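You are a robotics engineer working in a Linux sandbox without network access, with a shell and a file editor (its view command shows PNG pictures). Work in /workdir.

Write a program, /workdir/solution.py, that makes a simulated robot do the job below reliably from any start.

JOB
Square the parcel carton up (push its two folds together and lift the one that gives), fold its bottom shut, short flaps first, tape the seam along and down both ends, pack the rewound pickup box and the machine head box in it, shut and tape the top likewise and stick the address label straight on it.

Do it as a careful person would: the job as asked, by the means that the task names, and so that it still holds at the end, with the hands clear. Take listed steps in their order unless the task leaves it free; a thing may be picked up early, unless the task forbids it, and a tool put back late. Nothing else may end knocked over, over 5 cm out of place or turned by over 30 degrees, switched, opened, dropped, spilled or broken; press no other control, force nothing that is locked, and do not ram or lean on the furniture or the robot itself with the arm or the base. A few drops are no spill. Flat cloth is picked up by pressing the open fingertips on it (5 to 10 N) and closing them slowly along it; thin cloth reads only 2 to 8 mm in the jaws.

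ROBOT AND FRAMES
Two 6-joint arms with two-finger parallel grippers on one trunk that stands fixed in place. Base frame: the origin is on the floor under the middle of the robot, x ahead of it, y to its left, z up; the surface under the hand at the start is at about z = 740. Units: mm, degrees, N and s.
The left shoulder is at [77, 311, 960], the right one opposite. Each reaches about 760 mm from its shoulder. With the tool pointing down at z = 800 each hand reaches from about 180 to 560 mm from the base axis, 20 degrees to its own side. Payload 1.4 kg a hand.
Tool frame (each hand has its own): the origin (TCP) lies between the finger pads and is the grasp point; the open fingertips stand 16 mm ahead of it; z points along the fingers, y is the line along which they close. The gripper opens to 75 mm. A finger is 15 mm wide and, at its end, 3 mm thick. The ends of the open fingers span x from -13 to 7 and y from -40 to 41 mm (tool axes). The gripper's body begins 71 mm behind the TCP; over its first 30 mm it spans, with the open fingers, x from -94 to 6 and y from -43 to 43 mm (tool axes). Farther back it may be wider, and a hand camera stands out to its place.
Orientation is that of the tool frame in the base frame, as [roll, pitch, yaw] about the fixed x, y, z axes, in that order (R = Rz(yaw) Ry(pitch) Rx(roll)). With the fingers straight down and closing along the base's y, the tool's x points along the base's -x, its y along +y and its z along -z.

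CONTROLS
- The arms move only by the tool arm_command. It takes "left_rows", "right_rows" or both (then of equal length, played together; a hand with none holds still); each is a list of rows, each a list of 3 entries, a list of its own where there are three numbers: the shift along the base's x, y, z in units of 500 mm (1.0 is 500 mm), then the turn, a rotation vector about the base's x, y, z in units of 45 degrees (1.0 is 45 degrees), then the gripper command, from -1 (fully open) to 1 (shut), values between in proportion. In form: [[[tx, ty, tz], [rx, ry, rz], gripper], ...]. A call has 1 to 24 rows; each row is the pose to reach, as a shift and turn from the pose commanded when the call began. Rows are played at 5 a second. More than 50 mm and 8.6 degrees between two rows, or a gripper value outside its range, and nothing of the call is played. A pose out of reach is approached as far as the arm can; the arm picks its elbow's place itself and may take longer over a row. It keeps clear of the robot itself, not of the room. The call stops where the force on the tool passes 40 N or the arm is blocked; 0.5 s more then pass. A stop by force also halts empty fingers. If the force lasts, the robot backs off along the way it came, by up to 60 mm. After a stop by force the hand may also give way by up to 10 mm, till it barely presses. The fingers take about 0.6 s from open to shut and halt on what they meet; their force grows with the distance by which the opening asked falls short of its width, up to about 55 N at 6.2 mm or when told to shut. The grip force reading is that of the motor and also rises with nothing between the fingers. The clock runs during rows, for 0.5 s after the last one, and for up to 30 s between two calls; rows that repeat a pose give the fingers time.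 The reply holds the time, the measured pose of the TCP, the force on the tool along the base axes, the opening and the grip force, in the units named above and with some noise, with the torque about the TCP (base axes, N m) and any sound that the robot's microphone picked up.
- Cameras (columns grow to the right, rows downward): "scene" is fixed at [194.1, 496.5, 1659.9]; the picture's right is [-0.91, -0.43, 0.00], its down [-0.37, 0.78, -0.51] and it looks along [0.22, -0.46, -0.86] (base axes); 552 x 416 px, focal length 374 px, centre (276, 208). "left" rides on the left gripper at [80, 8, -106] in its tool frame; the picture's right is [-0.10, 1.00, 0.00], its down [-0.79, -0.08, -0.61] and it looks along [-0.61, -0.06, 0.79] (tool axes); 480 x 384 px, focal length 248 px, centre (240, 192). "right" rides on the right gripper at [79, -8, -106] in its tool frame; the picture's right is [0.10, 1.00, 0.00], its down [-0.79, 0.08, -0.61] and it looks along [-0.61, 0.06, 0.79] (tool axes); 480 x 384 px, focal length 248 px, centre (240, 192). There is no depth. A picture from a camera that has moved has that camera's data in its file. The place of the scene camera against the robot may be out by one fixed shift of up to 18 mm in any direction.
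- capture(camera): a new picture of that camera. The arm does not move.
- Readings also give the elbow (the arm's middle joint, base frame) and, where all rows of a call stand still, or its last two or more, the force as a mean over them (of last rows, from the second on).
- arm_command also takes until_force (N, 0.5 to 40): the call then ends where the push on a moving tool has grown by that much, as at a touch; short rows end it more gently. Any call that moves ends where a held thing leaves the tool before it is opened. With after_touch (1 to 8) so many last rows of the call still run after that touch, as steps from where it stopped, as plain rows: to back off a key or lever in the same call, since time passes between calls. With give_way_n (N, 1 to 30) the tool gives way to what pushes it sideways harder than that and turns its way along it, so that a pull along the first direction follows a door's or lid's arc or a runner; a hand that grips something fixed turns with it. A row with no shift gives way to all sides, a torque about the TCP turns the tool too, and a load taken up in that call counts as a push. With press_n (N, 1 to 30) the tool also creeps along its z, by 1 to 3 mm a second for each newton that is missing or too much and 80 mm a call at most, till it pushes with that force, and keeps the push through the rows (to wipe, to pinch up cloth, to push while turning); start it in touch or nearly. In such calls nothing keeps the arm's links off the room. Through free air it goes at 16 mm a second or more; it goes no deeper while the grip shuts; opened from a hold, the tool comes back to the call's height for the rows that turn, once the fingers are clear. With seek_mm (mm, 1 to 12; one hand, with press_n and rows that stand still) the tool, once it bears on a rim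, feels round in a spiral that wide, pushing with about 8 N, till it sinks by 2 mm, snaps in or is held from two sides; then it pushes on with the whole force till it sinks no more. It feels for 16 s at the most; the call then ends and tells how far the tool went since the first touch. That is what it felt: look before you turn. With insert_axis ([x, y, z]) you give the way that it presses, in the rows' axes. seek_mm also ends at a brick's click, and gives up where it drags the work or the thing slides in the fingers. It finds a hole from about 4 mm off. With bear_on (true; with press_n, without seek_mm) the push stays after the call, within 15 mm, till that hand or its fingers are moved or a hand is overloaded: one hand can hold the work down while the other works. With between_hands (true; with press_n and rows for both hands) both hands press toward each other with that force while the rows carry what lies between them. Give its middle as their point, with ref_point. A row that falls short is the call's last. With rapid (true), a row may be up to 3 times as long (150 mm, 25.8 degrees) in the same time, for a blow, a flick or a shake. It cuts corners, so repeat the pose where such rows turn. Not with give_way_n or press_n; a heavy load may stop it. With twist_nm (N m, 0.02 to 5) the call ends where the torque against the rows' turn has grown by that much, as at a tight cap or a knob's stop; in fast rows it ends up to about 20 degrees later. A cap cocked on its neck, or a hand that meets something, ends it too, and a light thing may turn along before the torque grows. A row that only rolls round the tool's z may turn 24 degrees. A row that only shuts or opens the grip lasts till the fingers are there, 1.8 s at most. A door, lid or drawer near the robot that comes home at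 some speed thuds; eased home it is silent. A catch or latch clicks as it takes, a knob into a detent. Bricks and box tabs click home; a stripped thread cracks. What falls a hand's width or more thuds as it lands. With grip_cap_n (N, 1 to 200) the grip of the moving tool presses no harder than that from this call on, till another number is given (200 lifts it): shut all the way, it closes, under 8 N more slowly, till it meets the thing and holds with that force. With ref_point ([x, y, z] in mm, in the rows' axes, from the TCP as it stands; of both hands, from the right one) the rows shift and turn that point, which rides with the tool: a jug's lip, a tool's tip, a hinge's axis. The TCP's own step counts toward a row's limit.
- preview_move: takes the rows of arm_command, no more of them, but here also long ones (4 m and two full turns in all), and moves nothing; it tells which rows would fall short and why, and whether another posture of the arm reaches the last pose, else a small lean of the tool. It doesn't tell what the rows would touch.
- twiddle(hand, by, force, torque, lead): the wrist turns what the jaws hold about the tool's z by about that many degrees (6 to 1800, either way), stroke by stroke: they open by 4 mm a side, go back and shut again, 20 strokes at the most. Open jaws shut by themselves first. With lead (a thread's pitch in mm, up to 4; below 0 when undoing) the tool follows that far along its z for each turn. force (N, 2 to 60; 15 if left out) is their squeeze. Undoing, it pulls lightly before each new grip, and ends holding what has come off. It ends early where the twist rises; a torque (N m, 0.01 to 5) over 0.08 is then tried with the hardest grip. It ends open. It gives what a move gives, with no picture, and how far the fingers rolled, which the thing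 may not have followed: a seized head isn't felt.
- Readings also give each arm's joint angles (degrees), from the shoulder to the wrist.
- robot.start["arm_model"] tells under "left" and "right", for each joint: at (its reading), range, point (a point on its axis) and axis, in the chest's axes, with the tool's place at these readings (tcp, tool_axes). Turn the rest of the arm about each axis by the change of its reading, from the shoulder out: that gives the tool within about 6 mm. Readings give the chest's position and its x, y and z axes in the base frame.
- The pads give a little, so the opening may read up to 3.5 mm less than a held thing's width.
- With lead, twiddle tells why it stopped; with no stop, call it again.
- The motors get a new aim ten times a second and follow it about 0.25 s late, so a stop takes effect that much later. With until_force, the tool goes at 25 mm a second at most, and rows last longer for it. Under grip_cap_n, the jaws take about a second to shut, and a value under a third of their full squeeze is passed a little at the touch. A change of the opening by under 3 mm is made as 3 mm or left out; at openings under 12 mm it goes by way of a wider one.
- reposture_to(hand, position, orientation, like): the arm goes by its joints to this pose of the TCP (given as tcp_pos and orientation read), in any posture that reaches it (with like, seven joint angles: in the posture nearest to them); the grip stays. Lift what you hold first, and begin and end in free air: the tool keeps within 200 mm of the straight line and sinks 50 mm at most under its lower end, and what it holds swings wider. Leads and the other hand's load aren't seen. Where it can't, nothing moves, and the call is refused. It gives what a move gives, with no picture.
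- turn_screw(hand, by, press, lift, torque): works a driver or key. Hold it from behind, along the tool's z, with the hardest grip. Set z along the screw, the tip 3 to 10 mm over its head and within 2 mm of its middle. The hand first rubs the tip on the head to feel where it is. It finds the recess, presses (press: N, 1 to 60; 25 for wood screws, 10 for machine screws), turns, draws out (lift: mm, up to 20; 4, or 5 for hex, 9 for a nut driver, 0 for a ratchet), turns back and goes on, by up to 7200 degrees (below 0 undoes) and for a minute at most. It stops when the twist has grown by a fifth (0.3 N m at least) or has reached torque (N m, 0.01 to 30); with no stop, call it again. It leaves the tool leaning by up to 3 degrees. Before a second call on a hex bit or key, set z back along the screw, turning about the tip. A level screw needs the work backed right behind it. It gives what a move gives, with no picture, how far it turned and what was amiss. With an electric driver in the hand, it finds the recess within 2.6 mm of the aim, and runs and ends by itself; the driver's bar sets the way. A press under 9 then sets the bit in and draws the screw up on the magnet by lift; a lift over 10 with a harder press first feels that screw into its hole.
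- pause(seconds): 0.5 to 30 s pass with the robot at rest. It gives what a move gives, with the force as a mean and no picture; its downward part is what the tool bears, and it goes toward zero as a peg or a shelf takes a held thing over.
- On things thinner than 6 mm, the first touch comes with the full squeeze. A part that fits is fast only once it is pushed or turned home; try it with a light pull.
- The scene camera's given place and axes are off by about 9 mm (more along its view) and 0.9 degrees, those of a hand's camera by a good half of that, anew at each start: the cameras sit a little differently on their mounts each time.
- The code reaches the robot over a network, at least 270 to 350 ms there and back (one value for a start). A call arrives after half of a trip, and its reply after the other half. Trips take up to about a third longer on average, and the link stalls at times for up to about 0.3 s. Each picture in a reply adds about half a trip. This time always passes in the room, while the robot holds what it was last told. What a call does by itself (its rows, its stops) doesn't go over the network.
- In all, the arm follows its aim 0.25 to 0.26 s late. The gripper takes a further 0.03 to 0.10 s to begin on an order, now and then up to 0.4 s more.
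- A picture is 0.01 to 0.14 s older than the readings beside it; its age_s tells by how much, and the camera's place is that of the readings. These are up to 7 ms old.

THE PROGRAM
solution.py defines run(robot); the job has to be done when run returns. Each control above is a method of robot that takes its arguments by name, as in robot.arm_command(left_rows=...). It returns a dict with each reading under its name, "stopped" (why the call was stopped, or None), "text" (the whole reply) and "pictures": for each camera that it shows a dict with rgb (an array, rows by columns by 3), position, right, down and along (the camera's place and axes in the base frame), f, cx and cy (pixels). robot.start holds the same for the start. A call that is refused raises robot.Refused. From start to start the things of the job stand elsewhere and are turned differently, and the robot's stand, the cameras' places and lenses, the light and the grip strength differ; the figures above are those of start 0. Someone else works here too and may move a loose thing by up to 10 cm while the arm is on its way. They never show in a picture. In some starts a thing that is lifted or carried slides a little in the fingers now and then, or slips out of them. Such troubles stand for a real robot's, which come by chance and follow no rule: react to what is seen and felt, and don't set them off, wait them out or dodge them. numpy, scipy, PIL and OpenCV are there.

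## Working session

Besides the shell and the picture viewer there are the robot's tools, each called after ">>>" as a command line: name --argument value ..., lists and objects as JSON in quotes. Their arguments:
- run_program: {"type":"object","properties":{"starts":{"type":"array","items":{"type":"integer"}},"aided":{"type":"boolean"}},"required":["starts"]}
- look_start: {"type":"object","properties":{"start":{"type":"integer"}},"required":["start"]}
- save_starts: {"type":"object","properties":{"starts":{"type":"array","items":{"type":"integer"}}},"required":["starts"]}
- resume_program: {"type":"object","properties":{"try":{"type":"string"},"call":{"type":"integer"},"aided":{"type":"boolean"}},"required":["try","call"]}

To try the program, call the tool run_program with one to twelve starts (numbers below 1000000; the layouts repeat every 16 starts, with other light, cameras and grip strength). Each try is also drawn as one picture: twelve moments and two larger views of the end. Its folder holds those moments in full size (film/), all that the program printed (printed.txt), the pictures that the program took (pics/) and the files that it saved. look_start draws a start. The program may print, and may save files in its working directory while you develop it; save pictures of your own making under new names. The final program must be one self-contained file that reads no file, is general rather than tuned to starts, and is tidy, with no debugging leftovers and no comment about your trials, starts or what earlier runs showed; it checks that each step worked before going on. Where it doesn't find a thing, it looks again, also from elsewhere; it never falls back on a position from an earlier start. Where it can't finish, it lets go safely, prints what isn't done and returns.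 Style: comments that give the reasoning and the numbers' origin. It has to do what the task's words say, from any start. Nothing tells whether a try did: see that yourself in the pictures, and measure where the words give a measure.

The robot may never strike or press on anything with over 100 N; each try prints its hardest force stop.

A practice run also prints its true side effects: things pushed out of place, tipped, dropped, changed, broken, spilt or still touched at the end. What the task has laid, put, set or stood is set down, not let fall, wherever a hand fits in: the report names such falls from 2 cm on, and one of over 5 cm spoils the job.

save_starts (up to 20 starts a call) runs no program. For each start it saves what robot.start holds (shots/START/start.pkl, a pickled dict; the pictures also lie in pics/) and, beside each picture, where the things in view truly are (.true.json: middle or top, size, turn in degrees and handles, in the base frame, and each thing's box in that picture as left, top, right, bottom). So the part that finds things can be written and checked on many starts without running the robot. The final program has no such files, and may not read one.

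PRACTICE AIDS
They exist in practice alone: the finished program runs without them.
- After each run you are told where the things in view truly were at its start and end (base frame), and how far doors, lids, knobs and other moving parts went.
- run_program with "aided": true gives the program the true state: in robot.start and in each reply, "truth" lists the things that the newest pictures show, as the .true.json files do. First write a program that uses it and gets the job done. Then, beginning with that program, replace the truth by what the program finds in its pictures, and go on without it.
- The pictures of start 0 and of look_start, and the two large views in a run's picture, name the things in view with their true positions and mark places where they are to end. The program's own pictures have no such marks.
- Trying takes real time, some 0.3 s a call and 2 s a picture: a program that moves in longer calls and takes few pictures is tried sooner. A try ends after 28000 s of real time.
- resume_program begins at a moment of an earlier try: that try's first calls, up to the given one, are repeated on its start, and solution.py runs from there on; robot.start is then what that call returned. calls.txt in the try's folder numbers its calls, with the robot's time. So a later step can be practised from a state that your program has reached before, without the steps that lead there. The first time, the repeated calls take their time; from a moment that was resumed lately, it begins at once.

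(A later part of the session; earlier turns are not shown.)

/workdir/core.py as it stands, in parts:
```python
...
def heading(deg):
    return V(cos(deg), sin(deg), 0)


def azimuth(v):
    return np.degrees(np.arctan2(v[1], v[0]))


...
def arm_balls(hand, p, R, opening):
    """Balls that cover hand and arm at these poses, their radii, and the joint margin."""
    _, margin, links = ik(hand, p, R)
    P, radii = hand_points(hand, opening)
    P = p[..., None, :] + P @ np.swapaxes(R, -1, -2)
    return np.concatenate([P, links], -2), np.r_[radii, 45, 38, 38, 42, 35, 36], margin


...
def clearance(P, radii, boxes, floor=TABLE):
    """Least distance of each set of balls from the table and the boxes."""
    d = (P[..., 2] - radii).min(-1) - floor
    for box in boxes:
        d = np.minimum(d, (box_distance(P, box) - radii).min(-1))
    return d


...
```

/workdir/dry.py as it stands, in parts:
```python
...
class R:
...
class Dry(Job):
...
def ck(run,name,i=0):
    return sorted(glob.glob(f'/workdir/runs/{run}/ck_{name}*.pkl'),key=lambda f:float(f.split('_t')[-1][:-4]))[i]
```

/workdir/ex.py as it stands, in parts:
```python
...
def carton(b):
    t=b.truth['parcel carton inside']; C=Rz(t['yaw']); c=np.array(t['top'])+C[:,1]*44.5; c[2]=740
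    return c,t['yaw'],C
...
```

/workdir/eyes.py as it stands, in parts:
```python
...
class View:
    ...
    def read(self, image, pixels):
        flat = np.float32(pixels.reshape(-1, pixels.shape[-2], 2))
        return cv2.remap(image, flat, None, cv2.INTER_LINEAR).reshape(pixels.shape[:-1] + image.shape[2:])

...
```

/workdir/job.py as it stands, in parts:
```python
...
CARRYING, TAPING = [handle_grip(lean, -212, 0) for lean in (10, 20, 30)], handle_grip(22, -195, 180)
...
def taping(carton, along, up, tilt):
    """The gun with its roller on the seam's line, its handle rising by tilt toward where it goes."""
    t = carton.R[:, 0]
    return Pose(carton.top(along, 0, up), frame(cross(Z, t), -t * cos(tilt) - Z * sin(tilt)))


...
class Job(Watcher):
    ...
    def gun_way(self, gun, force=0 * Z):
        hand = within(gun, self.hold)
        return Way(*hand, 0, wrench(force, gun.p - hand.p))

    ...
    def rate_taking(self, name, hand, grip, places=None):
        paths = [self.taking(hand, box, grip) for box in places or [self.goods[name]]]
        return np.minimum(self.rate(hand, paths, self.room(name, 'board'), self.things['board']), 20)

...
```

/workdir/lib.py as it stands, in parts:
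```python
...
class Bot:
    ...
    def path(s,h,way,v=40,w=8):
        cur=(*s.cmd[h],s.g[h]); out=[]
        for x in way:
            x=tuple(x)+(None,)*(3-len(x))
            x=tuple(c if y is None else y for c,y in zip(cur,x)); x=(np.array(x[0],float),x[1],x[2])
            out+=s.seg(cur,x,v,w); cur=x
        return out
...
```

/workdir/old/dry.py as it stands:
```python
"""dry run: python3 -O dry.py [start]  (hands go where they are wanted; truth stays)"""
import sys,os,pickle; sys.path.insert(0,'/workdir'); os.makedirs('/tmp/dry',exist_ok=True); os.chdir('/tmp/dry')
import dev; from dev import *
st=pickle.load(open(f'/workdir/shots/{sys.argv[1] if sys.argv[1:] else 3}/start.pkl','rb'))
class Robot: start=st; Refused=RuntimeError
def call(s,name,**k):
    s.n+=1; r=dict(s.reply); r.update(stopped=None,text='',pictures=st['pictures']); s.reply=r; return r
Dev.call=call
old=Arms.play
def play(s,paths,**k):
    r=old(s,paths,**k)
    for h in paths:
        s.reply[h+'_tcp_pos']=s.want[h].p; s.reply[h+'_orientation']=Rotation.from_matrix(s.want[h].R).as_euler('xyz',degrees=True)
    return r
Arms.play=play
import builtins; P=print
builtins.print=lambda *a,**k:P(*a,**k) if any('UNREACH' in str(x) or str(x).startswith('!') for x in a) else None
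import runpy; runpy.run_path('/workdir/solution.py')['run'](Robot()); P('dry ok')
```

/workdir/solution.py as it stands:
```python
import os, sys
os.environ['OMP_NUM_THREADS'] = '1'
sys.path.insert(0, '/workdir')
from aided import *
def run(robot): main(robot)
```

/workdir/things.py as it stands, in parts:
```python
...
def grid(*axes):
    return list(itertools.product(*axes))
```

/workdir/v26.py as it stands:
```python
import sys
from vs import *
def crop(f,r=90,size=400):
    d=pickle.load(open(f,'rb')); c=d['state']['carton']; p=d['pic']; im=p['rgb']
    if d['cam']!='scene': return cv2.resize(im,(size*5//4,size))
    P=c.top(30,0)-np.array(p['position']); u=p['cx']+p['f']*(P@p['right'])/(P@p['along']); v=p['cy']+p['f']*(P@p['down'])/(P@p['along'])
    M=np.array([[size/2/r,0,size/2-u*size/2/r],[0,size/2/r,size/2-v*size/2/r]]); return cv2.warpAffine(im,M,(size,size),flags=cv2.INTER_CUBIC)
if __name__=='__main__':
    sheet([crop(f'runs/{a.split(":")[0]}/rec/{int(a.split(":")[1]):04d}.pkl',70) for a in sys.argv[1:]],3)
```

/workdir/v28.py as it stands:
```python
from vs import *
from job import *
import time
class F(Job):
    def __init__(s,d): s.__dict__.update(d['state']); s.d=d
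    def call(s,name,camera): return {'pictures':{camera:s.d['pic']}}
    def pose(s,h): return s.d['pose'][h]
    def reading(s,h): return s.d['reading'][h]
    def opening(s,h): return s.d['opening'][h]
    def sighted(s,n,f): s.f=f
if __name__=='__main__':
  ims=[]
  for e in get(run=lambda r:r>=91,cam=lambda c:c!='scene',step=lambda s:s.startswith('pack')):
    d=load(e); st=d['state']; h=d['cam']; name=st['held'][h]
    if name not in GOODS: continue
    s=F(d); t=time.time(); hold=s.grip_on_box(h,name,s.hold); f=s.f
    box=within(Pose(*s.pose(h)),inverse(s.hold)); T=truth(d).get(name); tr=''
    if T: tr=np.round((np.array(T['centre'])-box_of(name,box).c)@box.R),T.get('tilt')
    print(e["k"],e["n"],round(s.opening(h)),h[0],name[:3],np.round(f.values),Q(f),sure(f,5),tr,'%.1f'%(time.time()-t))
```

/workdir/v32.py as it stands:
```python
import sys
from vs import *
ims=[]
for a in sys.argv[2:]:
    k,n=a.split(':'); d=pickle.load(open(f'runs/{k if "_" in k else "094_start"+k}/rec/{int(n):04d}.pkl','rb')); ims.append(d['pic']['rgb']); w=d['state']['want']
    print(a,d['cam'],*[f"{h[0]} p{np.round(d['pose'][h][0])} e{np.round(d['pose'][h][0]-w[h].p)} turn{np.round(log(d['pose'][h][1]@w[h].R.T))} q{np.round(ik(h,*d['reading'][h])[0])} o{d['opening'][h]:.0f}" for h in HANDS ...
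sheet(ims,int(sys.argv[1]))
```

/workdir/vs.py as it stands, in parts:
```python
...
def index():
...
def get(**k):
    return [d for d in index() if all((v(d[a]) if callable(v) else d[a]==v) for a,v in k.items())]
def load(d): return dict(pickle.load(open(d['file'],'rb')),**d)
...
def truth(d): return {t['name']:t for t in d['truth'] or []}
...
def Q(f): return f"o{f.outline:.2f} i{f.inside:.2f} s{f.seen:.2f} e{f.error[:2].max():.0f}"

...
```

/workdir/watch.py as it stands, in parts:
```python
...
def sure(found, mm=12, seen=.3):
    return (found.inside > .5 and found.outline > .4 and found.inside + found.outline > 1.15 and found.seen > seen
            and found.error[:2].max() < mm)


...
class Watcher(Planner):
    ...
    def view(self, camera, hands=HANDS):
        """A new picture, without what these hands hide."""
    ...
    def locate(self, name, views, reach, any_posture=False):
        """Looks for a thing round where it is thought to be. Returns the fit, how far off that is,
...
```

```bash
cd /workdir; cat > d3.py <<'E'
from dry import *
s=Dry(ck('094_start120','pack_machine2'))
for name in GOODS:
  options = grid(HANDS, grid((-15, 0, 15, 28, 40, 50, 60), (0,), (0, -25), (0, 180), (0, -12, 12)))
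  r=sorted([(round(s.rate_taking(name,*o)[0]),o) for o in options],key=lambda x:-x[0]); print(name,r[:12])
E
export OMP_NUM_THREADS=1; python d3.py; grep -h "at label" runs/09[1-4]*/log.txt | cut -c1-100 | head -20; ls runs/*/ck_pack_machine2* | sed 's/.*_start\([0-9]*\).*/\1/' | sort -un | awk '{printf "%d(%d) ", $1, $1%16}'; python v26.py 094_start120:494; echo
```

```text
rewound pickup box [(20, ('left', (15, 0, -25, 0, -12))), (20, ('left', (28, 0, 0, 0, -12))), (20, ('left', (28, 0, -25, 0, 0))), (20, ('left', (28, 0, -25, 0, -12))), (20, ('left', (40, 0, 0, 0, 0))), (20, ('left', (40, 0, 0, 0, -12))), (20, ('left', (40, 0, -25, 0, 0))), (20, ('left', (40, 0, -25, 0, -12))), (20, ('left', (50, 0, 0, 0, 0))), (20, ('left', (50, 0, 0, 0, -12))), (20, ('left', (50, 0, -25, 0, 0))), (20, ('left', (50, 0, -25, 0, -12)))]
machine head box [(7, ('left', (40, 0, 0, 0, -12))), (7, ('right', (50, 0, 0, 0, 0))), (6, ('right', (50, 0, 0, 0, 12))), (5, ('left', (50, 0, 0, 0, -12))), (5, ('left', (60, 0, 0, 0, -12))), (5, ('right', (50, 0, 0, 0, -12))), (4, ('left', (60, 0, 0, 0, 0))), (2, ('left', (40, 0, -25, 0, -12))), (-1, ('right', (40, 0, -25, 0, 0))), (-3, ('left', (28, 0, -25, 0, -12))), (-4, ('left', (50, 0, 0, 0, 0))), (-4, ('left', (60, 0, -25, 0, 12)))]
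#632 t1332 at label l:e[-1 2 -3]F[2 -1 -0]o30 r:e[-0 -3 -1]F[0 0 1]o75 
#611 t1282 at label l:e[-1 1 -0]F[1 -1 -0]o30 r:e[2 0 -2]F[-0 -0 1]o75 
#645 t1333 at label l:e[0 1 -3]F[0 -0 0]o31 r:e[1 2 -0]F[-0 -0 0]o75 
#602 t1234 at label l:e[1 -1 1]F[0 0 -1]o75 r:e[-1 -2 3]F[0 1 -1]o30 
#676 t1456 at label l:e[0 -1 3]F[2 -0 -1]o30 r:e[3 -1 -1]F[-0 -0 1]o75 
#537 t1134 at label l:e[1 1 2]F[0 0 -0]o30 r:e[0 1 -2]F[-0 -0 2]o75 
#579 t1187 at label l:e[-0 1 -2]F[0 0 0]o30 r:e[2 0 -1]F[-0 -0 0]o75 
96(0) 97(1) 98(2) 100(4) 101(5) 102(6) 104(8) 105(9) 106(10) 108(12) 109(13) 111(15) 113(1) 114(2) 115(3) 117(5) 118(6) 119(7) 120(8) 123(11) 124(12) 127(15) 
```

View /workdir/v/a.png

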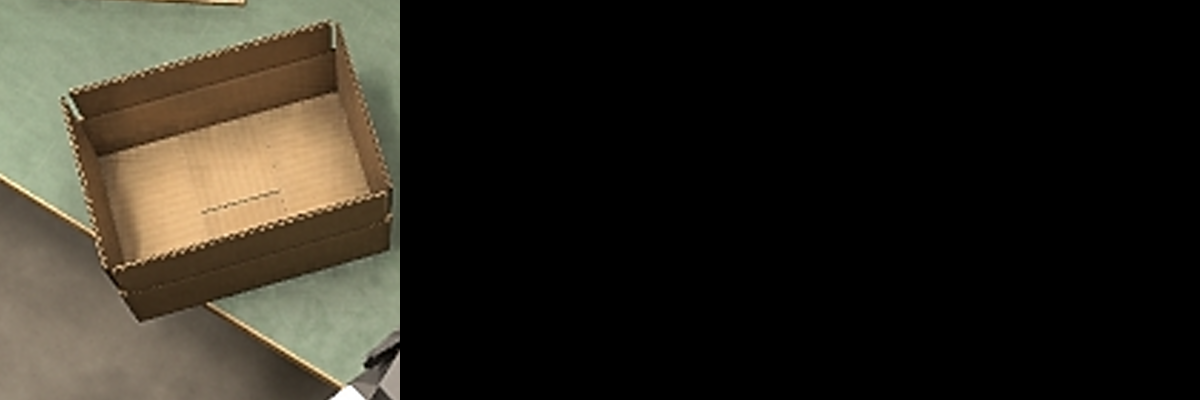

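```bash
cd /workdir; cat > v35.py <<'E'
from v28 import *
np.set_printoptions(precision=0,suppress=True)
ims=[]; seen=set()
for e in get(run=lambda r:r>=92,cam='scene',step=lambda s:s.startswith('pack'))[::-1]:
    d=load(e); st=d['state']
    if not st['packed'] or any(st['held'].values()) or st['packed'][-1].split()[0] not in e['step']: continue
    name=st['packed'][-1]
    if (e['k'],name) in seen: continue
    seen.add((e['k'],name))
    s=F(d); v=s.view('scene'); f,_,acc=s.locate('carton',[v],60); acc()
    t=time.time(); f,off,acc=s.locate(name,[s.view('scene')],40); T=truth(d); tr=''
    loc=lambda p:(V(p[0],p[1],0)-s.carton.c)@s.carton.R[:,:2]
    if name in T and 'parcel carton inside' in T: tr=(np.array(T[name]['centre'])-T['parcel carton inside']['top'])@s.carton.R[:,:2]
    print(e['k'],e['n'],name[:3],'nominal',loc(s.goods[name].p),'fit',loc(f.values),'true',tr,Q(f),sure(f,5),'%.1f'%(time.time()-t))
E
export OMP_NUM_THREADS=1; python v35.py
```

```text
127 435 rew nominal [-39.  23.] fit [-56.  39.] true [-52.  36.] o0.26 i0.71 s1.00 e2 False 0.2
127 391 mac nominal [-25. -17.] fit [-20. -36.] true [-20. -39.] o0.28 i0.89 s1.00 e2 False 0.3
124 452 rew nominal [-34.  24.] fit [-34.  24.] true [-34.  23.] o0.87 i0.86 s1.00 e2 True 0.3
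124 425 mac nominal [-27. -20.] fit [-32. -39.] true [-32. -39.] o0.37 i0.89 s1.00 e3 False 0.3
123 408 rew nominal [-36.  24.] fit [-35.  33.] true [-41.  34.] o0.47 i0.79 s1.00 e2 True 0.2
123 380 mac nominal [-33. -30.] fit [-39. -40.] true [-40. -42.] o0.27 i0.94 s1.00 e2 False 0.3
119 368 rew nominal [-36.  23.] fit [-40.  32.] true [-37.  29.] o0.59 i0.79 s1.00 e2 True 0.2
119 341 mac nominal [-33. -30.] fit [-38. -40.] true [-37. -43.] o0.25 i0.86 s1.00 e2 False 0.3
118 460 rew nominal [-38.  28.] fit [-53. 124.] true [-37.  31.] o0.00 i0.00 s0.00 e40 False 0.2
118 421 mac nominal [-31. -27.] fit [-41.  70.] true [-38. -40.] o0.00 i0.00 s0.00 e40 False 0.2
117 448 rew nominal [-38.  23.] fit [-43.  36.] true [-41.  34.] o0.47 i0.82 s1.00 e2 True 0.3
117 405 mac nominal [-33. -30.] fit [-29. -37.] true [-33. -40.] o0.26 i0.93 s1.00 e2 False 0.3
115 349 mac nominal [-32.  -3.] fit [-29.   0.] true [-29.  -2.] o0.43 i0.91 s1.00 e2 True 0.3
114 493 rew nominal [-32.  23.] fit [-34.  32.] true [-34.  29.] o0.58 i0.79 s1.00 e2 True 0.2
114 423 mac nominal [ 31. -29.] fit [ 33. -35.] true [ 31. -33.] o0.48 i0.96 s1.00 e2 True 0.3
96 423 rew nominal [-36.  23.] fit [-38.  29.] true [-41.  31.] o0.65 i0.79 s1.00 e2 True 0.3
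96 378 mac nominal [-31. -30.] fit [-31. -44.] true [-36. -45.] o0.53 i0.91 s1.00 e2 True 0.3
97 454 rew nominal [-49.  23.] fit [-50.  24.] true [-48.  23.] o0.80 i0.86 s1.00 e1 True 0.3
97 409 mac nominal [-29. -30.] fit [-29. -39.] true [-31. -40.] o0.39 i0.94 s1.00 e2 False 0.3
111 409 mac nominal [-29. -29.] fit [-15. -37.] true [-20. -37.] o0.00 i1.00 s1.00 e40 False 0.3
109 423 rew nominal [-33.  24.] fit [-27.  22.] true [-28.  26.] o0.61 i0.83 s1.00 e2 True 0.2
109 378 mac nominal [-32. -30.] fit [-24. -40.] true [-29. -43.] o0.26 i0.94 s1.00 e1 False 0.3
108 653 rew nominal [-30.  23.] fit [-35.  24.] true [-32.  26.] o0.45 i0.79 s1.00 e2 True 0.3
108 627 mac nominal [-30. -29.] fit [-32. -39.] true [-34. -41.] o0.24 i0.89 s1.00 e2 False 0.3
106 434 rew nominal [-35.  23.] fit [-31. -44.] true [-38.  28.] o0.47 i0.58 s1.00 e3 False 0.2
106 391 mac nominal [-33. -30.] fit [-36. -49.] true [-35. -44.] o0.59 i0.75 s1.00 e3 True 0.2
105 460 rew nominal [-36.  25.] fit [-34.  31.] true [-30.  21.] o0.59 i0.78 s1.00 e2 True 0.3
105 343 mac nominal [-32. -30.] fit [-30. -31.] true [-30. -35.] o0.26 i0.92 s1.00 e3 False 0.3
104 557 rew nominal [-29.  24.] fit [-28.  30.] true [-27.  28.] o0.55 i0.78 s1.00 e2 True 0.3
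104 482 mac nominal [-30. -30.] fit [-29. -34.] true [-28. -34.] o0.26 i0.91 s1.00 e2 False 0.3
102 433 mac nominal [-30. -31.] fit [-22. -33.] true [-25. -36.] o0.12 i0.98 s1.00 e35 False 0.3
101 373 mac nominal [-36. -16.] fit [-39. -16.] true [-39. -15.] o0.48 i0.94 s1.00 e2 True 0.3
100 404 rew nominal [32. 22.] fit [-19. -38.] true  o0.38 i0.33 s1.00 e2 False 0.3
100 377 mac nominal [-33. -30.] fit [-52. -42.] true [-36. -38.] o0.43 i0.68 s1.00 e3 False 0.3
```

```bash
cd /workdir; awk '/^== swing2 call 339/{p=1} /^== pack/{p=0} p' runs/094_start114/log.txt | cut -c1-200 | grep -v landing | head -20; awk '/^== flare far2/{p=1} p' runs/094_start114/log.txt | cut -c1-170 | grep -E "^==|see|TROUBLE" | sed 's/ real.*| bB=90 fB=90/ /; s/lB=90//; s/rB=90//' | head -40; python v32.py 4 114:343 114:350 116:$(grep -A12 '^== check_strip2' runs/094_start116/log.txt | grep -m1 'see #' | sed 's/.*#\([0-9]*\).*/\1/') >/dev/null;  awk '/^== check_strip2/{p=1} p' runs/094_start116/log.txt | cut -c1-170 | head -8
```

```text
== swing2 call 339 t714 real 1333 | bB=90 fB=90 lB=90 lW=90 rB=90 in[373 -120 911] y-54 t90
   plan right swinging (0, 30, 0) 48
   see #343 carton 2v [370 -119 126 90 90 90 90 90] err[-3 2 -0 0 -0 0 0 -0] o0.87 i0.97 s0.90
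   see #350 carton 1v [494 -63 139 86 -0 0 0 -0] err[-26 -41 -3 -3] o0.77 i0.96 s1.00
== stand_up2 call 350 t736 real 1376 | bB=90 bT=3 fB=90 lB=90 lW=90 rB=90 in[520 -21 856] y-38 t161
   plan right stand (0, 0, 1, 20, 8) 35
   see #355 carton 2v [495 -61 140 85 -0 0 0 -0] err[2 -4 -2 -5] o0.25 i0.87 s0.77
   see #355 carton 2v [495 -61 140 85 -0 0 0 -0] err[2 -4 -2 -5] o0.25 i0.87 s0.77
#357 t755 pinched l:e[1 -0 -2]F[-0 -0 1]o75 r:e[9 -0 19]F[1 1 -3]o3 
#359 t759 hanging r:e[17 13 31]F[1 1 -7]o2 | bB=90 bT=3 fB=90 fT=-7 lB=90 lW=90 rB=90 in[405 -72 817] y-44 t133
#369 t777 dragged r:e[3 2 4]F[-0 0 -1]o2 
   see #376 carton 1v [343 -123 131 90 -1 1 16 -2] err[-4 0 1 -0 -0 0 13 -4] o0.87 i0.98 s0.99
== flare far2 call 493 t997 real 2021 | bB=90 bT=3 fB=90  lW=90  in[347 -123 748] y-50 t90
   see #497 carton 2v [343 -121 131 90 1 -1 14 1] err[-4 3 1 -0 2 -1 11 -0] o0.59 i0.96 s0.71
   see #509 carton 1v [345 -123 132 90 -1 1 16 -10] err[-4 1 1 -1 -0 -0 13 -3] o0.87 i0.94 s1.00
== flare near2 call 509 t1022 real 2091 | bB=90 bT=3 fB=90 fT=-6  lW=90  in[348 -123 748] y-49 t90
   see #514 carton 2v [334 -131 139 84 0 0 8 -11] err[-14 -8 8 -7 1 -1 5 -4] o0.58 i0.94 s0.49
   see #514 carton 2v [334 -131 139 83 1 -0 7 -11] err[-15 -8 8 -8 2 -1 4 -5] o0.62 i0.93 s0.47
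  TROUBLE the right hand has missed the flap @ flare:465 pinch:331
== regroup2 call 516 t1038 real 2125 | bB=90 bT=12 fB=90 fT=-6  lW=90  in[344 -123 748] y-46 t90
   see #526 carton 1v [340 -123 135 89 -1 1 23 -10] err[-5 1 1 -1 -1 -0 20 -4] o0.78 i0.94 s1.00
== bring_to_spot2 call 526 t1052 real 2157 | bB=90 bT=3 fB=90 fT=-6  lW=90  in[344 -123 748] y-46 t90
   see #530 carton 2v [300 -117 135 91 -1 2 23 -21] err[-44 6 1 0 -1 1 20 -15] o0.18 i0.84 s0.33 e3
   see #530 carton 2v [321 -140 135 90 -1 -0 24 -30] err[-23 -17 1 -0 -1 -1 21 -24] o0.51 i0.89 s0.30
  TROUBLE the carton has been moved @ bring_to_spot:362 confirm:346
== bring_to_spot2 call 530 t1059 real 2175 | bB=90 bT=3 fB=90 fT=-6  lW=90  in[344 -123 748] y-46 t90
   see #534 carton 2v [332 -129 135 89 -1 1 17 -20] err[-13 -7 1 -1 -1 -0 10 -14] o0.55 i0.84 s0.20
   see #534 carton 2v [333 -127 134 90 4 1 16 -17] err[-11 -6 0 -1 5 0 9 -11] o0.63 i0.84 s0.20
  TROUBLE the right hand has missed the flap @ bring_to_spot:364 pinch:331
== regroup2 call 536 t1073 real 2214 | bB=90 bT=14 fB=90 fT=-6  lW=90  in[351 -112 748] y-47 t90
   see #545 carton 1v [348 -111 133 91 -2 1 14 -9] err[-4 1 0 0 -1 -0 3 -3] o0.82 i0.90 s1.00
== flare near2 call 545 t1086 real 2241 | bB=90 bT=11 fB=90 fT=-6  lW=90  in[351 -112 748] y-47 t90
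   see #549 carton 2v [347 -112 133 91 0 0 13 -10] err[-5 1 0 0 1 -1 2 -3] o0.68 i0.97 s0.46
   see #561 carton 1v [352 -112 134 91 -1 0 -5 -7] err[-2 2 -0 0 -0 -0 1 -1] o0.89 i0.95 s1.00
== fold_short left2 call 561 t1116 real 2305 | bB=90 bT=-5 fB=90 fT=-6  lW=90  in[353 -113 748] y-46 t90
   see #565 carton 2v [350 -111 134 90 -1 -0 -6 -7] err[-3 3 0 -0 -0 -1 -1 -1] o0.94 i0.97 s0.31
   see #574 carton 1v [351 -112 134 91 -16 -0 -4 -8] err[-4 2 -0 0 -85 -1 1 -2] o0.96 i0.95 s1.00
== fold_short left2 call 574 t1143 real 2363 | bB=90 bT=-5 fB=90 fT=-6  lT=69 lW=90  in[354 -113 748] y-46 t90
   see #578 carton 2v [350 -111 134 90 -22 -0 -6 -7] err[-4 2 0 -0 -91 -1 -1 -1] o0.78 i0.97 s0.30
   see #587 carton 1v [351 -112 134 91 -16 -0 -4 -8] err[-4 2 0 0 -89 -1 2 -2] o0.95 i0.94 s0.99
== fold_short left2 call 587 t1172 real 2407 | bB=90 bT=-5 fB=90 fT=-6  lT=73 lW=90  in[354 -113 748] y-46 t90
   see #591 carton 2v [351 -111 134 90 -21 0 -6 -7] err[-4 2 0 -0 -94 -1 -1 -1] o0.84 i0.96 s0.31
   see #600 carton 1v [350 -112 134 91 -16 -0 -3 -8] err[-4 2 0 0 -91 -1 2 -2] o0.96 i0.95 s1.00
== fold_short left2 call 600 t1199 real 2455 | bB=90 bT=-5 fB=90 fT=-6  lT=75 lW=90  in[354 -113 748] y-46 t90
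   see #604 carton 2v [351 -111 134 90 -22 0 -6 -8] err[-4 2 0 -0 -97 -1 -1 -1] o0.81 i0.96 s0.30
   see #613 carton 1v [350 -111 134 91 -16 -0 -4 -8] err[-4 2 -0 0 -93 -1 2 -2] o0.96 i0.95 s0.99
== fold_short left2 call 613 t1227 real 2504 | bB=90 bT=-5 fB=90 fT=-6  lT=77 lW=90  in[354 -113 748] y-46 t90
   see #617 carton 2v [351 -111 134 90 -22 0 -7 -7] err[-4 3 0 -0 -99 -1 -1 -1] o0.84 i0.97 s0.30
   see #626 carton 1v [351 -111 134 91 -16 -0 -4 -8] err[-4 2 -0 0 -93 -1 1 -1] o0.95 i0.95 s1.00
== check_strip2 call 274 t602 real 1187 | bB=90 fB=90 lB=90 lW=90 rB=90 in[365 -117 911] y-52 t90
   see #279 carton 1v [360 -118 128 90 72 -2 -3 1] err[-5 -0 0 -0 -18 -92 -93 -89] o0.64 i0.66 s1.00
   plan left viewing (2, 40, 270, 255) 50
#284 t622 strip [60 58 57 30 1 2 1] [-55 -54 -53 -27 0 -2 -1] [-61 -29 -28 -14 -3 -1 -1] l:e[-0 0 1]F[1 -1 -0]o0 r:e[1 -1 1]F[-0 -0 -1]o75 
   plan right viewing (82, 50, 270, 165) 23
#288 t630 strip [30 26 23 38 1 0 1] [28 25 -21 -33 -1 -0 -1] [9 -6 -9 -9 -1 -0 1] r:e[-0 -1 1]F[-0 0 -0]o0 
== tape1 call 293 t644 real 1244 | bB=90 fB=90 lB=90 lW=90 rB=90 in[365 -117 911] y-52 t90
   see #296 gun 2v [609 -609 19] err[5 -4 -1] o0.54 i0.70 s0.17 e5
```

View /workdir/v/a.png

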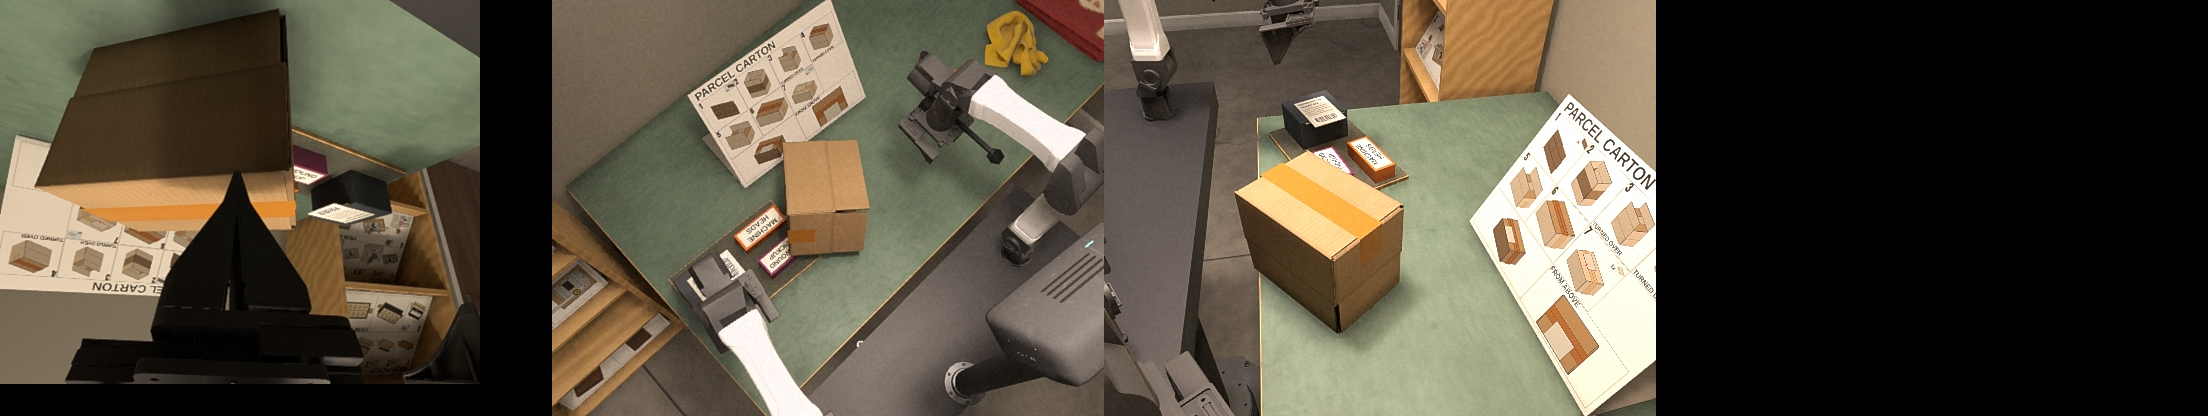

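```bash
cd /workdir; cat > d4.py <<'E'
from dry import *
import os
end=HALF[0]+CARD/2+ROLLER
for f in sorted(glob.glob('runs/09[124]*/ck_tape2*')):
    run=f.split('/')[1]
    if f!=os.path.relpath(ck(run,'tape2')): continue
    s=Dry(f); s.hold=TAPING; r=[]
    for a in [(100,ROLLER,42),(end+10,-13,39),(end,-52,37),(end,-52,60),(end+40,-52,60)]:
        w=s.gun_way(taping(s.carton,*a)); P,rad,m=arm_balls('right',w.p,w.R,22); r.append(round(clearance(P,rad,BODY,0)))
    L=open(f'runs/{run}/log.txt').read(); L=L[L.index('== tape2'):]
    print(run,s.carton.c[:2],round(azimuth(s.carton.R[:,0])),'spot',s.spot[:2],'edge',round(s.edge),r,L.count("robot's body"))
E
export OMP_NUM_THREADS=1; python d4.py; awk '/^== tape2/{p=1} p' runs/094_start117/log.txt | cut -c1-170 | sed -n 14,32p
```

```text
092_start100 [ 354. -119.] 129 spot [ 360. -120.] edge 243 [23, -1, 0, 38, 31] 0
092_start104 [ 445. -129.] 138 spot [ 451. -120.] edge 359 [92, 54, 18, 70, 50] 0
092_start105 [ 431. -123.] 135 spot [ 440. -120.] edge 348 [79, 48, 12, 61, 45] 0
092_start106 [ 356. -122.] 131 spot [ 360. -120.] edge 204 [22, -4, -3, 38, 32] 0
092_start108 [ 359. -252.] 120 spot [ 360. -250.] edge 190 [65, 39, 9, 38, 38] 0
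092_start109 [ 432. -124.] 134 spot [ 437. -120.] edge 345 [80, 51, 14, 62, 46] 0
092_start97 [ 361. -244.] 121 spot [ 360. -240.] edge 195 [63, 36, 9, 38, 38] 0
094_start117 [ 355. -125.] 129 spot [ 360. -120.] edge 251 [23, -2, -1, 38, 32] 14
094_start118 [ 349. -122.] 130 spot [ 360. -120.] edge 150 [17, -8, -6, 38, 27] 0
094_start119 [ 348. -118.] 129 spot [ 360. -120.] edge 248 [18, -7, -6, 38, 26] 0
094_start123 [ 351. -124.] 130 spot [ 360. -120.] edge 241 [19, -7, -5, 38, 29] 0
094_start124 [ 362. -254.] 124 spot [ 360. -250.] edge 192 [51, 23, 9, 38, 38] 0
094_start127 [ 409. -108.] 131 spot [ 391. -120.] edge 299 [63, 39, 9, 49, 39] 0
#551 t1102 roll [-37 -2 12] [1 -0 -6] RIP
   see #552 tape 1v [-1 38] true -4 o0.79 i0.98 s0.56
   plan left pressing (0, 58, -90, 35, -60) 23
#564 t1118 held down l:e[-0 3 -0]F[-0 -1 -16]o0 
#566 t1124 roll [76 -2 13] [1 1 -5] RIP
#567 t1126 roll [93 -3 13] [1 1 -4] RIP
#568 t1128 roll [101 -3 11] [1 1 -4] RIP
#569 t1129 roll [106 -3 11] [1 1 -4] 
#570 t1130 roll [114 -3 11] [1 1 -4] 
#571 t1132 roll [140 -4 -11] [1 1 -0] 
  #572 ! right hand out of reach, approached as far as the arm can: row 2 (row 2: the arm would meet the robot's body; short by 3.0 mm and 2.0 degrees)
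#574 t1135 roll [150 3 -30] [-0 -0 -1] 
  #575 ! right hand out of reach, approached as far as the arm can: row 1 (row 1: the arm would meet the robot's body; short by 11.0 mm and 3.0 degrees)
  TROUBLE the roller has left the seam @ tape:759 lay_strip:871 roll:810
== regroup2 call 583 t1151 real 2625 | bB=90 bT=90 fB=90 fT=90 lB=90 lT=90 lW=90 rB=90 rT=90 in[353 -127 748] y-51 t90
  #585 ! heard: snap
== tape2 call 585 t1153 real 2629 | bB=90 bT=90 fB=90 fT=90 lB=90 lT=90 lW=90 rB=90 rT=90 in[353 -127 748] y-51 t90
   see #590 carton 1v [357 -125 129 90 90 90 90 90]  o0.91 i0.83 s1.00
   see #594 carton 2v [357 -126 129 90 90 90 90 90]  o0.94 i0.94 s0.61
```

```bash
cd /workdir; cat > d5.py <<'E'
from dry import *
def firsts(name='square_up1'):
    out={}
    for f in sorted(glob.glob(f'/workdir/runs/09[0-4]*/ck_{name}*')):
        k=int(f.split('_start')[1].split('/')[0]); out[k%16]=ck(f.split('/')[-2],name)
    return dict(sorted(out.items()))
if __name__=='__main__':
  for L,f in firsts().items():
    s=Dry(f); B=s.things['board']; Fd=s.things['feeder']; Lf=s.things['leaflet']
    o=np.array(grid((-114,-57,0,57,114),(-79,0,79),(0,))); c=s.spot+Z*10
    stand=c+o@Rz(s.seam).T; piv=c-heading(s.seam)*105
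    sw=np.vstack([piv+(o+X*105)@Rz(a).T for a in (118,108,98)])
    lie=c-heading(12)*70+np.array(grid((0,60,120,180),(-114,0,114),(0,)))@Rz(12).T
    print(L,'edge',round(s.edge),'spot',s.spot[:2],round(s.seam),'board',B[0].c[:2],round(azimuth(B[0].R[:,0])),*[f'{n} b{clearance(P,0,B,0):.0f} f{clearance(P+Z*30,0,Fd,0):.0f} l{clearance(P+Z*30,0,Lf,0):.0f}' for n,P in [('stand',stand),('swing',sw),('lie',lie)]])
E
export OMP_NUM_THREADS=1; python d5.py
```

```text
0 edge 297 spot [ 389. -140.] 128 board [514. 149.] -174 stand b37 f77 l214 swing b32 f72 l203 lie b50 f90 l215
1 edge 193 spot [ 360. -240.] 120 board [423. 103.] -144 stand b35 f75 l158 swing b39 f78 l151 lie b57 f96 l152
2 edge 197 spot [ 360. -120.] 127 board [495. 159.] 86 stand b30 f196 l160 swing b-2 f169 l147 lie b-2 f182 l157
3 edge 199 spot [ 360. -120.] 127 board [538. 278.] 10 stand b139 f306 l157 swing b125 f230 l144 lie b142 f252 l154
4 edge 241 spot [ 360. -120.] 127 board [420. 245.] 110 stand b49 f236 l180 swing b35 f231 l172 lie b58 f254 l183
5 edge 251 spot [ 360. -120.] 127 board [437. 169.] 162 stand b68 f109 l198 swing b28 f97 l184 lie b45 f121 l194
6 edge 150 spot [ 360. -120.] 127 board [512. 264.] 6 stand b130 f272 l111 swing b125 f201 l102 lie b141 f221 l112
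7 edge 248 spot [ 360. -120.] 127 board [612. 270.] -8 stand b193 f339 l196 swing b163 f247 l189 lie b176 f272 l200
8 edge 358 spot [ 450. -120.] 134 board [703. 131.] 28 stand b96 f293 l188 swing b3 f197 l179 lie b44 f238 l203
9 edge 348 spot [ 440. -120.] 133 board [552. 142.] -15 stand b55 f148 l210 swing b5 f45 l194 lie b30 f76 l214
10 edge 204 spot [ 360. -120.] 127 board [517. 244.] -147 stand b98 f114 l140 swing b46 f83 l133 lie b60 f99 l144
11 edge 241 spot [ 360. -120.] 127 board [444. 223.] -98 stand b55 f63 l203 swing b35 f43 l188 lie b47 f55 l198
12 edge 192 spot [ 360. -250.] 120 board [391.  75.] 130 stand b35 f179 l144 swing b-2 f180 l138 lie b19 f198 l138
13 edge 345 spot [ 437. -120.] 133 board [558. 296.] -90 stand b126 f150 l204 swing b100 f108 l194 lie b122 f130 l215
14 edge 242 spot [ 360. -170.] 124 board [428. 181.] -91 stand b54 f62 l178 swing b46 f54 l165 lie b56 f65 l170
15 edge 299 spot [ 391. -120.] 129 board [576. 274.] 79 stand b135 f332 l227 swing b96 f290 l218 lie b114 f307 l233
```

```bash
cd /workdir; awk '/^== tape1/{p=1} p' runs/094_start126/log.txt | cut -c1-130 | grep -v "^   see.*carton" | sed 's/| bB.*//' | head -42; for k in 113 114 115 116 117 118 119 120 123 124 127; do awk '/^== tape/{n=0; printf "\n'$k' %s ",$2} /^== /{p=($2~/^tape/)} p&&/roll \[/{n++; if(n>=2&&n<=8){s=$0; sub(/.*roll /,"",s); sub(/\] \[.*/,"]",s); printf "%s ",s}}' runs/094_start$k/log.txt | awk 'NF>3 && !seen[$2]++'; done
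```

```text
== tape1 call 201 t448 real 835 
   see #205 gun 2v [561 -719 13] err[-3 0 2] o0.42 i0.60 s0.19 e4
   see #205 gun 2v [561 -719 13] err[-3 1 2] o0.45 i0.60 s0.19 e4
#208 t468 gun taken r:e[1 -1 -0]F[-1 -0 -0]o22 
   see #213 tape 1v [7 69] true 6 o0.90 i0.99 s0.48
#214 t484 roll [-141 -2 -54] [-0 -0 -0] 
#215 t486 roll [-119 0 -56] [6 0 0] RIP
#216 t488 roll [-125 -1 -32] [6 0 1] RIP
#217 t489 roll [-123 -5 -11] [6 -0 -1] RIP
#218 t491 roll [-88 -2 1] [-0 1 0] 
  #220 ! heard: snap
  TROUBLE the roller has left the seam @ tape:759 lay_strip:830 roll:810
== regroup1 call 220 t494 real 943 
== tape1 call 221 t495 real 947 
   see #226 tape 1v [6 73] true 6 o0.91 i0.99 s0.48
#227 t508 roll [-140 -1 -54] [-0 -0 -0] 
#228 t510 roll [-119 -1 -55] [6 0 -0] RIP
#229 t512 roll [-124 -1 -32] [6 0 1] RIP
#230 t513 roll [-124 -2 -16] [6 0 1] RIP
#231 t515 roll [-89 -2 2] [-0 1 0] RIP
  #233 ! heard: snap
  TROUBLE the roller has left the seam @ tape:759 lay_strip:830 roll:810
== regroup1 call 233 t518 real 1009 
== tape1 call 234 t519 real 1011 
   see #239 tape 1v [6 74] true 6 o0.89 i0.99 s0.48
#240 t532 roll [-140 -0 -54] [-0 -1 -1] 
#241 t534 roll [-119 0 -54] [6 -1 -1] RIP
#242 t535 roll [-125 -2 -32] [6 0 1] RIP
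#243 t536 roll [-125 -3 -16] [6 0 1] RIP
#244 t538 roll [-87 -0 1] [-0 0 -0] 
  #246 ! heard: snap
  TROUBLE the roller has left the seam @ tape:759 lay_strip:830 roll:810
== regroup1 call 246 t541 real 1066 
== tape1 call 247 t542 real 1069 
   see #252 tape 1v [6 73] true 6 o0.89 i0.99 s0.48
#253 t556 roll [-140 -1 -56] [-0 1 1] 
#254 t557 roll [-119 -1 -54] [6 -0 -1] RIP
#255 t559 roll [-125 -1 -31] [6 0 1] RIP
#256 t560 roll [-125 -1 -17] [6 0 1] 
#257 t562 roll [-90 -2 1] [0 1 1] RIP
  #259 ! heard: snap
  TROUBLE the roller has left the seam @ tape:759 lay_strip:830 roll:810
113 tape1 [-117 -0 -56] [-124 -1 -31] [-125 -2 -17] [-117 -10 9] [-94 -2 11] [-93 1 8] [-37 -1 11] 
114 tape1 [-122 -2 -53] [-125 -3 -29] [-125 -3 -16] [-108 -10 12] [-94 -3 10] [-33 -2 12] [77 -1 10] 
115 tape1 [-117 -3 -52] [-124 -2 -30] [-124 -2 -15] [-107 -11 12] [-94 -1 9] [-34 -1 11] [80 -2 10] 
116 tape1 [-117 0 -55] [-124 -0 -32] [-124 0 -16] [-111 -9 11] [-95 -1 9] [-35 -1 11] [77 -1 11] 
117 tape1 [-116 -2 -55] [-124 -5 -29] [-124 -5 -15] [-115 -14 13] [-96 -6 14] [-95 -2 12] [-36 -2 12] 
117 tape2 [-116 -3 -54] [-125 -5 -29] [-125 -5 -15] [-115 -12 11] [-96 -4 12] [-94 -0 10] [-37 -2 12] 
118 tape1 [-120 -1 -55] [-124 -1 -34] [-124 -1 -18] [-118 -8 9] [-95 -4 13] [-95 1 11] [-36 -3 11] 
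118 tape2 [-119 -1 -55] [-125 -3 -30] [-125 -3 -17] [-115 -13 11] [-96 -6 12] [-95 -2 10] [-35 -4 11] 
119 tape1 [-122 -2 -55] [-125 -4 -32] [-125 -5 -18] [-112 -10 10] [-98 -3 8] [-38 -2 12] [76 -2 12] 
119 tape2 [-121 -2 -54] [-125 -4 -30] [-125 -4 -16] [-101 -9 8] [-94 1 7] [-36 -3 12] [78 -2 12] 
120 tape1 [-117 -7 -61] [-124 -7 -37] [-124 -7 -24] [-124 -13 3] [-97 -13 11] [-96 -8 9] [-41 -11 11] 
123 tape1 [-118 -2 -53] [-124 -4 -29] [-124 -4 -16] [-108 -11 11] [-94 -0 9] [-37 -1 11] [79 -1 10] 
123 tape2 [-118 -1 -55] [-124 -5 -30] [-125 -5 -15] [-112 -14 11] [-94 -1 8] [-37 -2 11] [79 -1 10] 
124 tape1 [-118 -0 -55] [-125 -1 -32] [-125 -0 -18] [-116 -6 9] [-95 -4 12] [-93 0 9] [-37 -1 11] 
124 tape2 [-116 0 -56] [-125 -1 -33] [-126 -2 -18] [-116 -6 9] [-92 -3 10] [-89 1 8] [-35 -1 11] 
127 tape1 [-117 1 -56] [-125 -2 -30] [-124 -2 -16] [-97 -7 7] [-91 3 5] [-37 0 11] [80 -0 11] 
127 tape2 [-70 -25 -48] 
```

```bash
cd /workdir; for k in 113 114 115 116 117 118 119 120 123 124 126 127; do grep -E " (latched|folded near|folded far|shut) " runs/094_start$k/log.txt | grep -v '^==' | sed 's/^#[0-9]* t[0-9]* //; s/F\[[^]]*\]o[0-9]*//g; s/|.*in\[/in[/; s/ y-[0-9]* t90//; s/folded //; s/in\[.*//' | tr '\n' ';' | sed "s/^/$k /"; echo; done | cut -c1-330; awk '/^== shut2/{p=1} /^== tape2/{p=0} p' runs/094_start127/log.txt | cut -c1-190 | sed 's/bB=90//; s/fB=90//; s/lB=90//; s/rB=90//'
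```

```text
113 latched l:e[-0 1 0] r:e[-0 0 -3] ;near r:e[7 3 5] ;far l:e[-4 0 2] ;shut l:e[5 1 1] r:e[0 -1 -2] ;
114 latched l:e[-0 1 -0] r:e[-2 0 -5] ;near r:e[4 3 4] ;far l:e[-4 -0 2] ;shut l:e[0 -1 0] r:e[-2 -0 -4] ;
115 latched l:e[1 2 -1] r:e[-0 0 -3] ;near r:e[5 3 5] ;far l:e[-1 1 3] ;shut l:e[3 -1 2] r:e[-1 1 -1] ;
116 latched l:e[1 1 1] r:e[-1 -1 -3] ;near r:e[7 5 7] ;far l:e[-2 1 3] ;shut l:e[-1 -3 1] r:e[-0 -1 -2] ;
117 latched l:e[-0 1 0] r:e[-0 1 -3] ;near r:e[1 3 4] ;far l:e[1 -1 3] ;shut l:e[4 -1 2] r:e[-0 1 -3] ;latched l:e[-1 1 1] r:e[-0 1 -3] ;near r:e[8 6 6] ;far l:e[2 -1 2] ;shut l:e[3 -3 3] r:e[-0 0 -2] ;
118 latched l:e[0 0 0] r:e[-1 -0 -3] ;near r:e[4 3 2] ;far l:e[1 1 2] ;shut l:e[-0 -0 1] r:e[-0 0 -4] ;latched l:e[-1 1 -1] r:e[-1 0 -5] ;near r:e[9 5 6] ;far l:e[-0 -1 1] ;shut l:e[3 -2 1] r:e[-1 1 -3] ;
119 latched l:e[0 1 -0] r:e[2 1 -3] ;near r:e[4 2 4] ;far l:e[0 1 5] ;shut l:e[3 -3 4] r:e[1 -0 -2] ;latched l:e[-1 1 0] r:e[-0 -1 -3] ;near r:e[9 6 6] ;far l:e[-0 -2 2] ;shut l:e[3 -3 4] r:e[-0 0 -4] ;
120 latched l:e[1 2 0] r:e[3 3 -7] ;near r:e[10 5 2] ;far l:e[-4 -0 13] ;shut l:e[2 1 1] r:e[2 4 -7] ;
123 latched l:e[1 2 1] r:e[0 0 -3] ;near r:e[4 3 4] ;far l:e[-1 -0 2] ;shut l:e[2 -1 1] r:e[0 0 -2] ;latched l:e[-1 1 1] r:e[-2 -0 -2] ;near r:e[7 6 6] ;far l:e[1 -1 2] ;shut l:e[4 -2 3] r:e[-2 0 -3] ;
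124 latched l:e[2 2 -0] r:e[-0 2 -3] ;near r:e[5 3 2] ;far l:e[-4 0 2] ;shut l:e[-0 -0 1] r:e[-0 -0 -2] ;latched l:e[-0 2 -1] r:e[-2 1 -3] ;near r:e[7 2 6] ;far l:e[-2 -1 1] ;shut l:e[2 -1 2] r:e[-1 1 -3] ;
126 latched l:e[1 2 1] r:e[-0 -0 -4] ;near r:e[7 2 3] ;far l:e[-1 -1 5] ;shut l:e[1 -3 4] r:e[-1 -0 -2] ;
127 latched l:e[-1 1 0] r:e[-0 0 -6] ;near r:e[3 4 1] ;far l:e[0 3 2] ;shut l:e[0 -1 1] r:e[-2 1 -3] ;latched l:e[3 -5 2] r:e[7 8 2] ;near r:e[17 16 18] ;far l:e[6 10 -1] ;shut l:e[-20 25 -35] r:e[8 9 6] ;
== shut2 call 494 t977 real 2068 |  bT=-7  fT=-8  lT=65 lW=89  rT=64 in[409 -110 748] y-50 t90
   plan left corner (-75, 1) 23
   see #499 carton 2v [409 -108 131 91 63 68 -8 -9] err[-1 3 1 -0 -2 4 -1 -0] o0.78 i0.98 s0.39
#502 t992 corner l:e[2 -7 1]F[-8 8 0]o3 r:e[10 7 7]F[0 1 -5]o75 
   plan right flattening (-12, 5, 8) 8
#506 t1001 flattened r:e[8 6 7]F[2 5 -5]o0 |  bT=-7  fT=-9  lT=86 lW=89  rT=88 in[408 -111 748] y-49 t90
#510 t1008 latched l:e[3 -5 2]F[-4 4 -2]o3 r:e[7 8 2]F[3 1 0]o0 |  bT=-7  fT=43  lT=87 lW=89  rT=86 in[412 -109 748] y-47 t90
   plan right folding (12, 0, 0, -50) 17
#514 t1023 folding 60 r:e[-6 -4 11]F[1 1 -11]o0 
#515 t1027 folding 28 r:e[9 10 11]F[-0 2 -3]o0 
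#516 t1029 folding 54 r:e[11 9 4]F[-1 2 -2]o0 
#518 t1031 folded near r:e[17 16 18]F[-1 0 -8]o0 |  bT=21  fT=44  lT=87 lW=89  rT=86 in[413 -109 748] y-47 t90
   plan left folding (75, 40, -30, 0) 28
#526 t1052 closing far 59 5 l:e[-16 -12 -4]F[-2 1 0]o0 r:e[7 7 -3]F[-2 0 -4]o0 
#527 t1054 closing far 84 5 l:e[4 9 -6]F[-3 -3 -4]o0 
#529 t1056 folded far l:e[6 10 -1]F[-2 -4 -7]o0 |  bT=21  fT=23  lT=84 lW=89  rT=91 in[382 -131 748] y-37 t90
#533 t1064 shut l:e[-20 25 -35]F[-2 1 0]o50 r:e[8 9 6]F[-2 1 1]o0 |  bT=22  fT=22  lT=84 lW=89  rT=84 in[363 -164 748] y-21 t90
```

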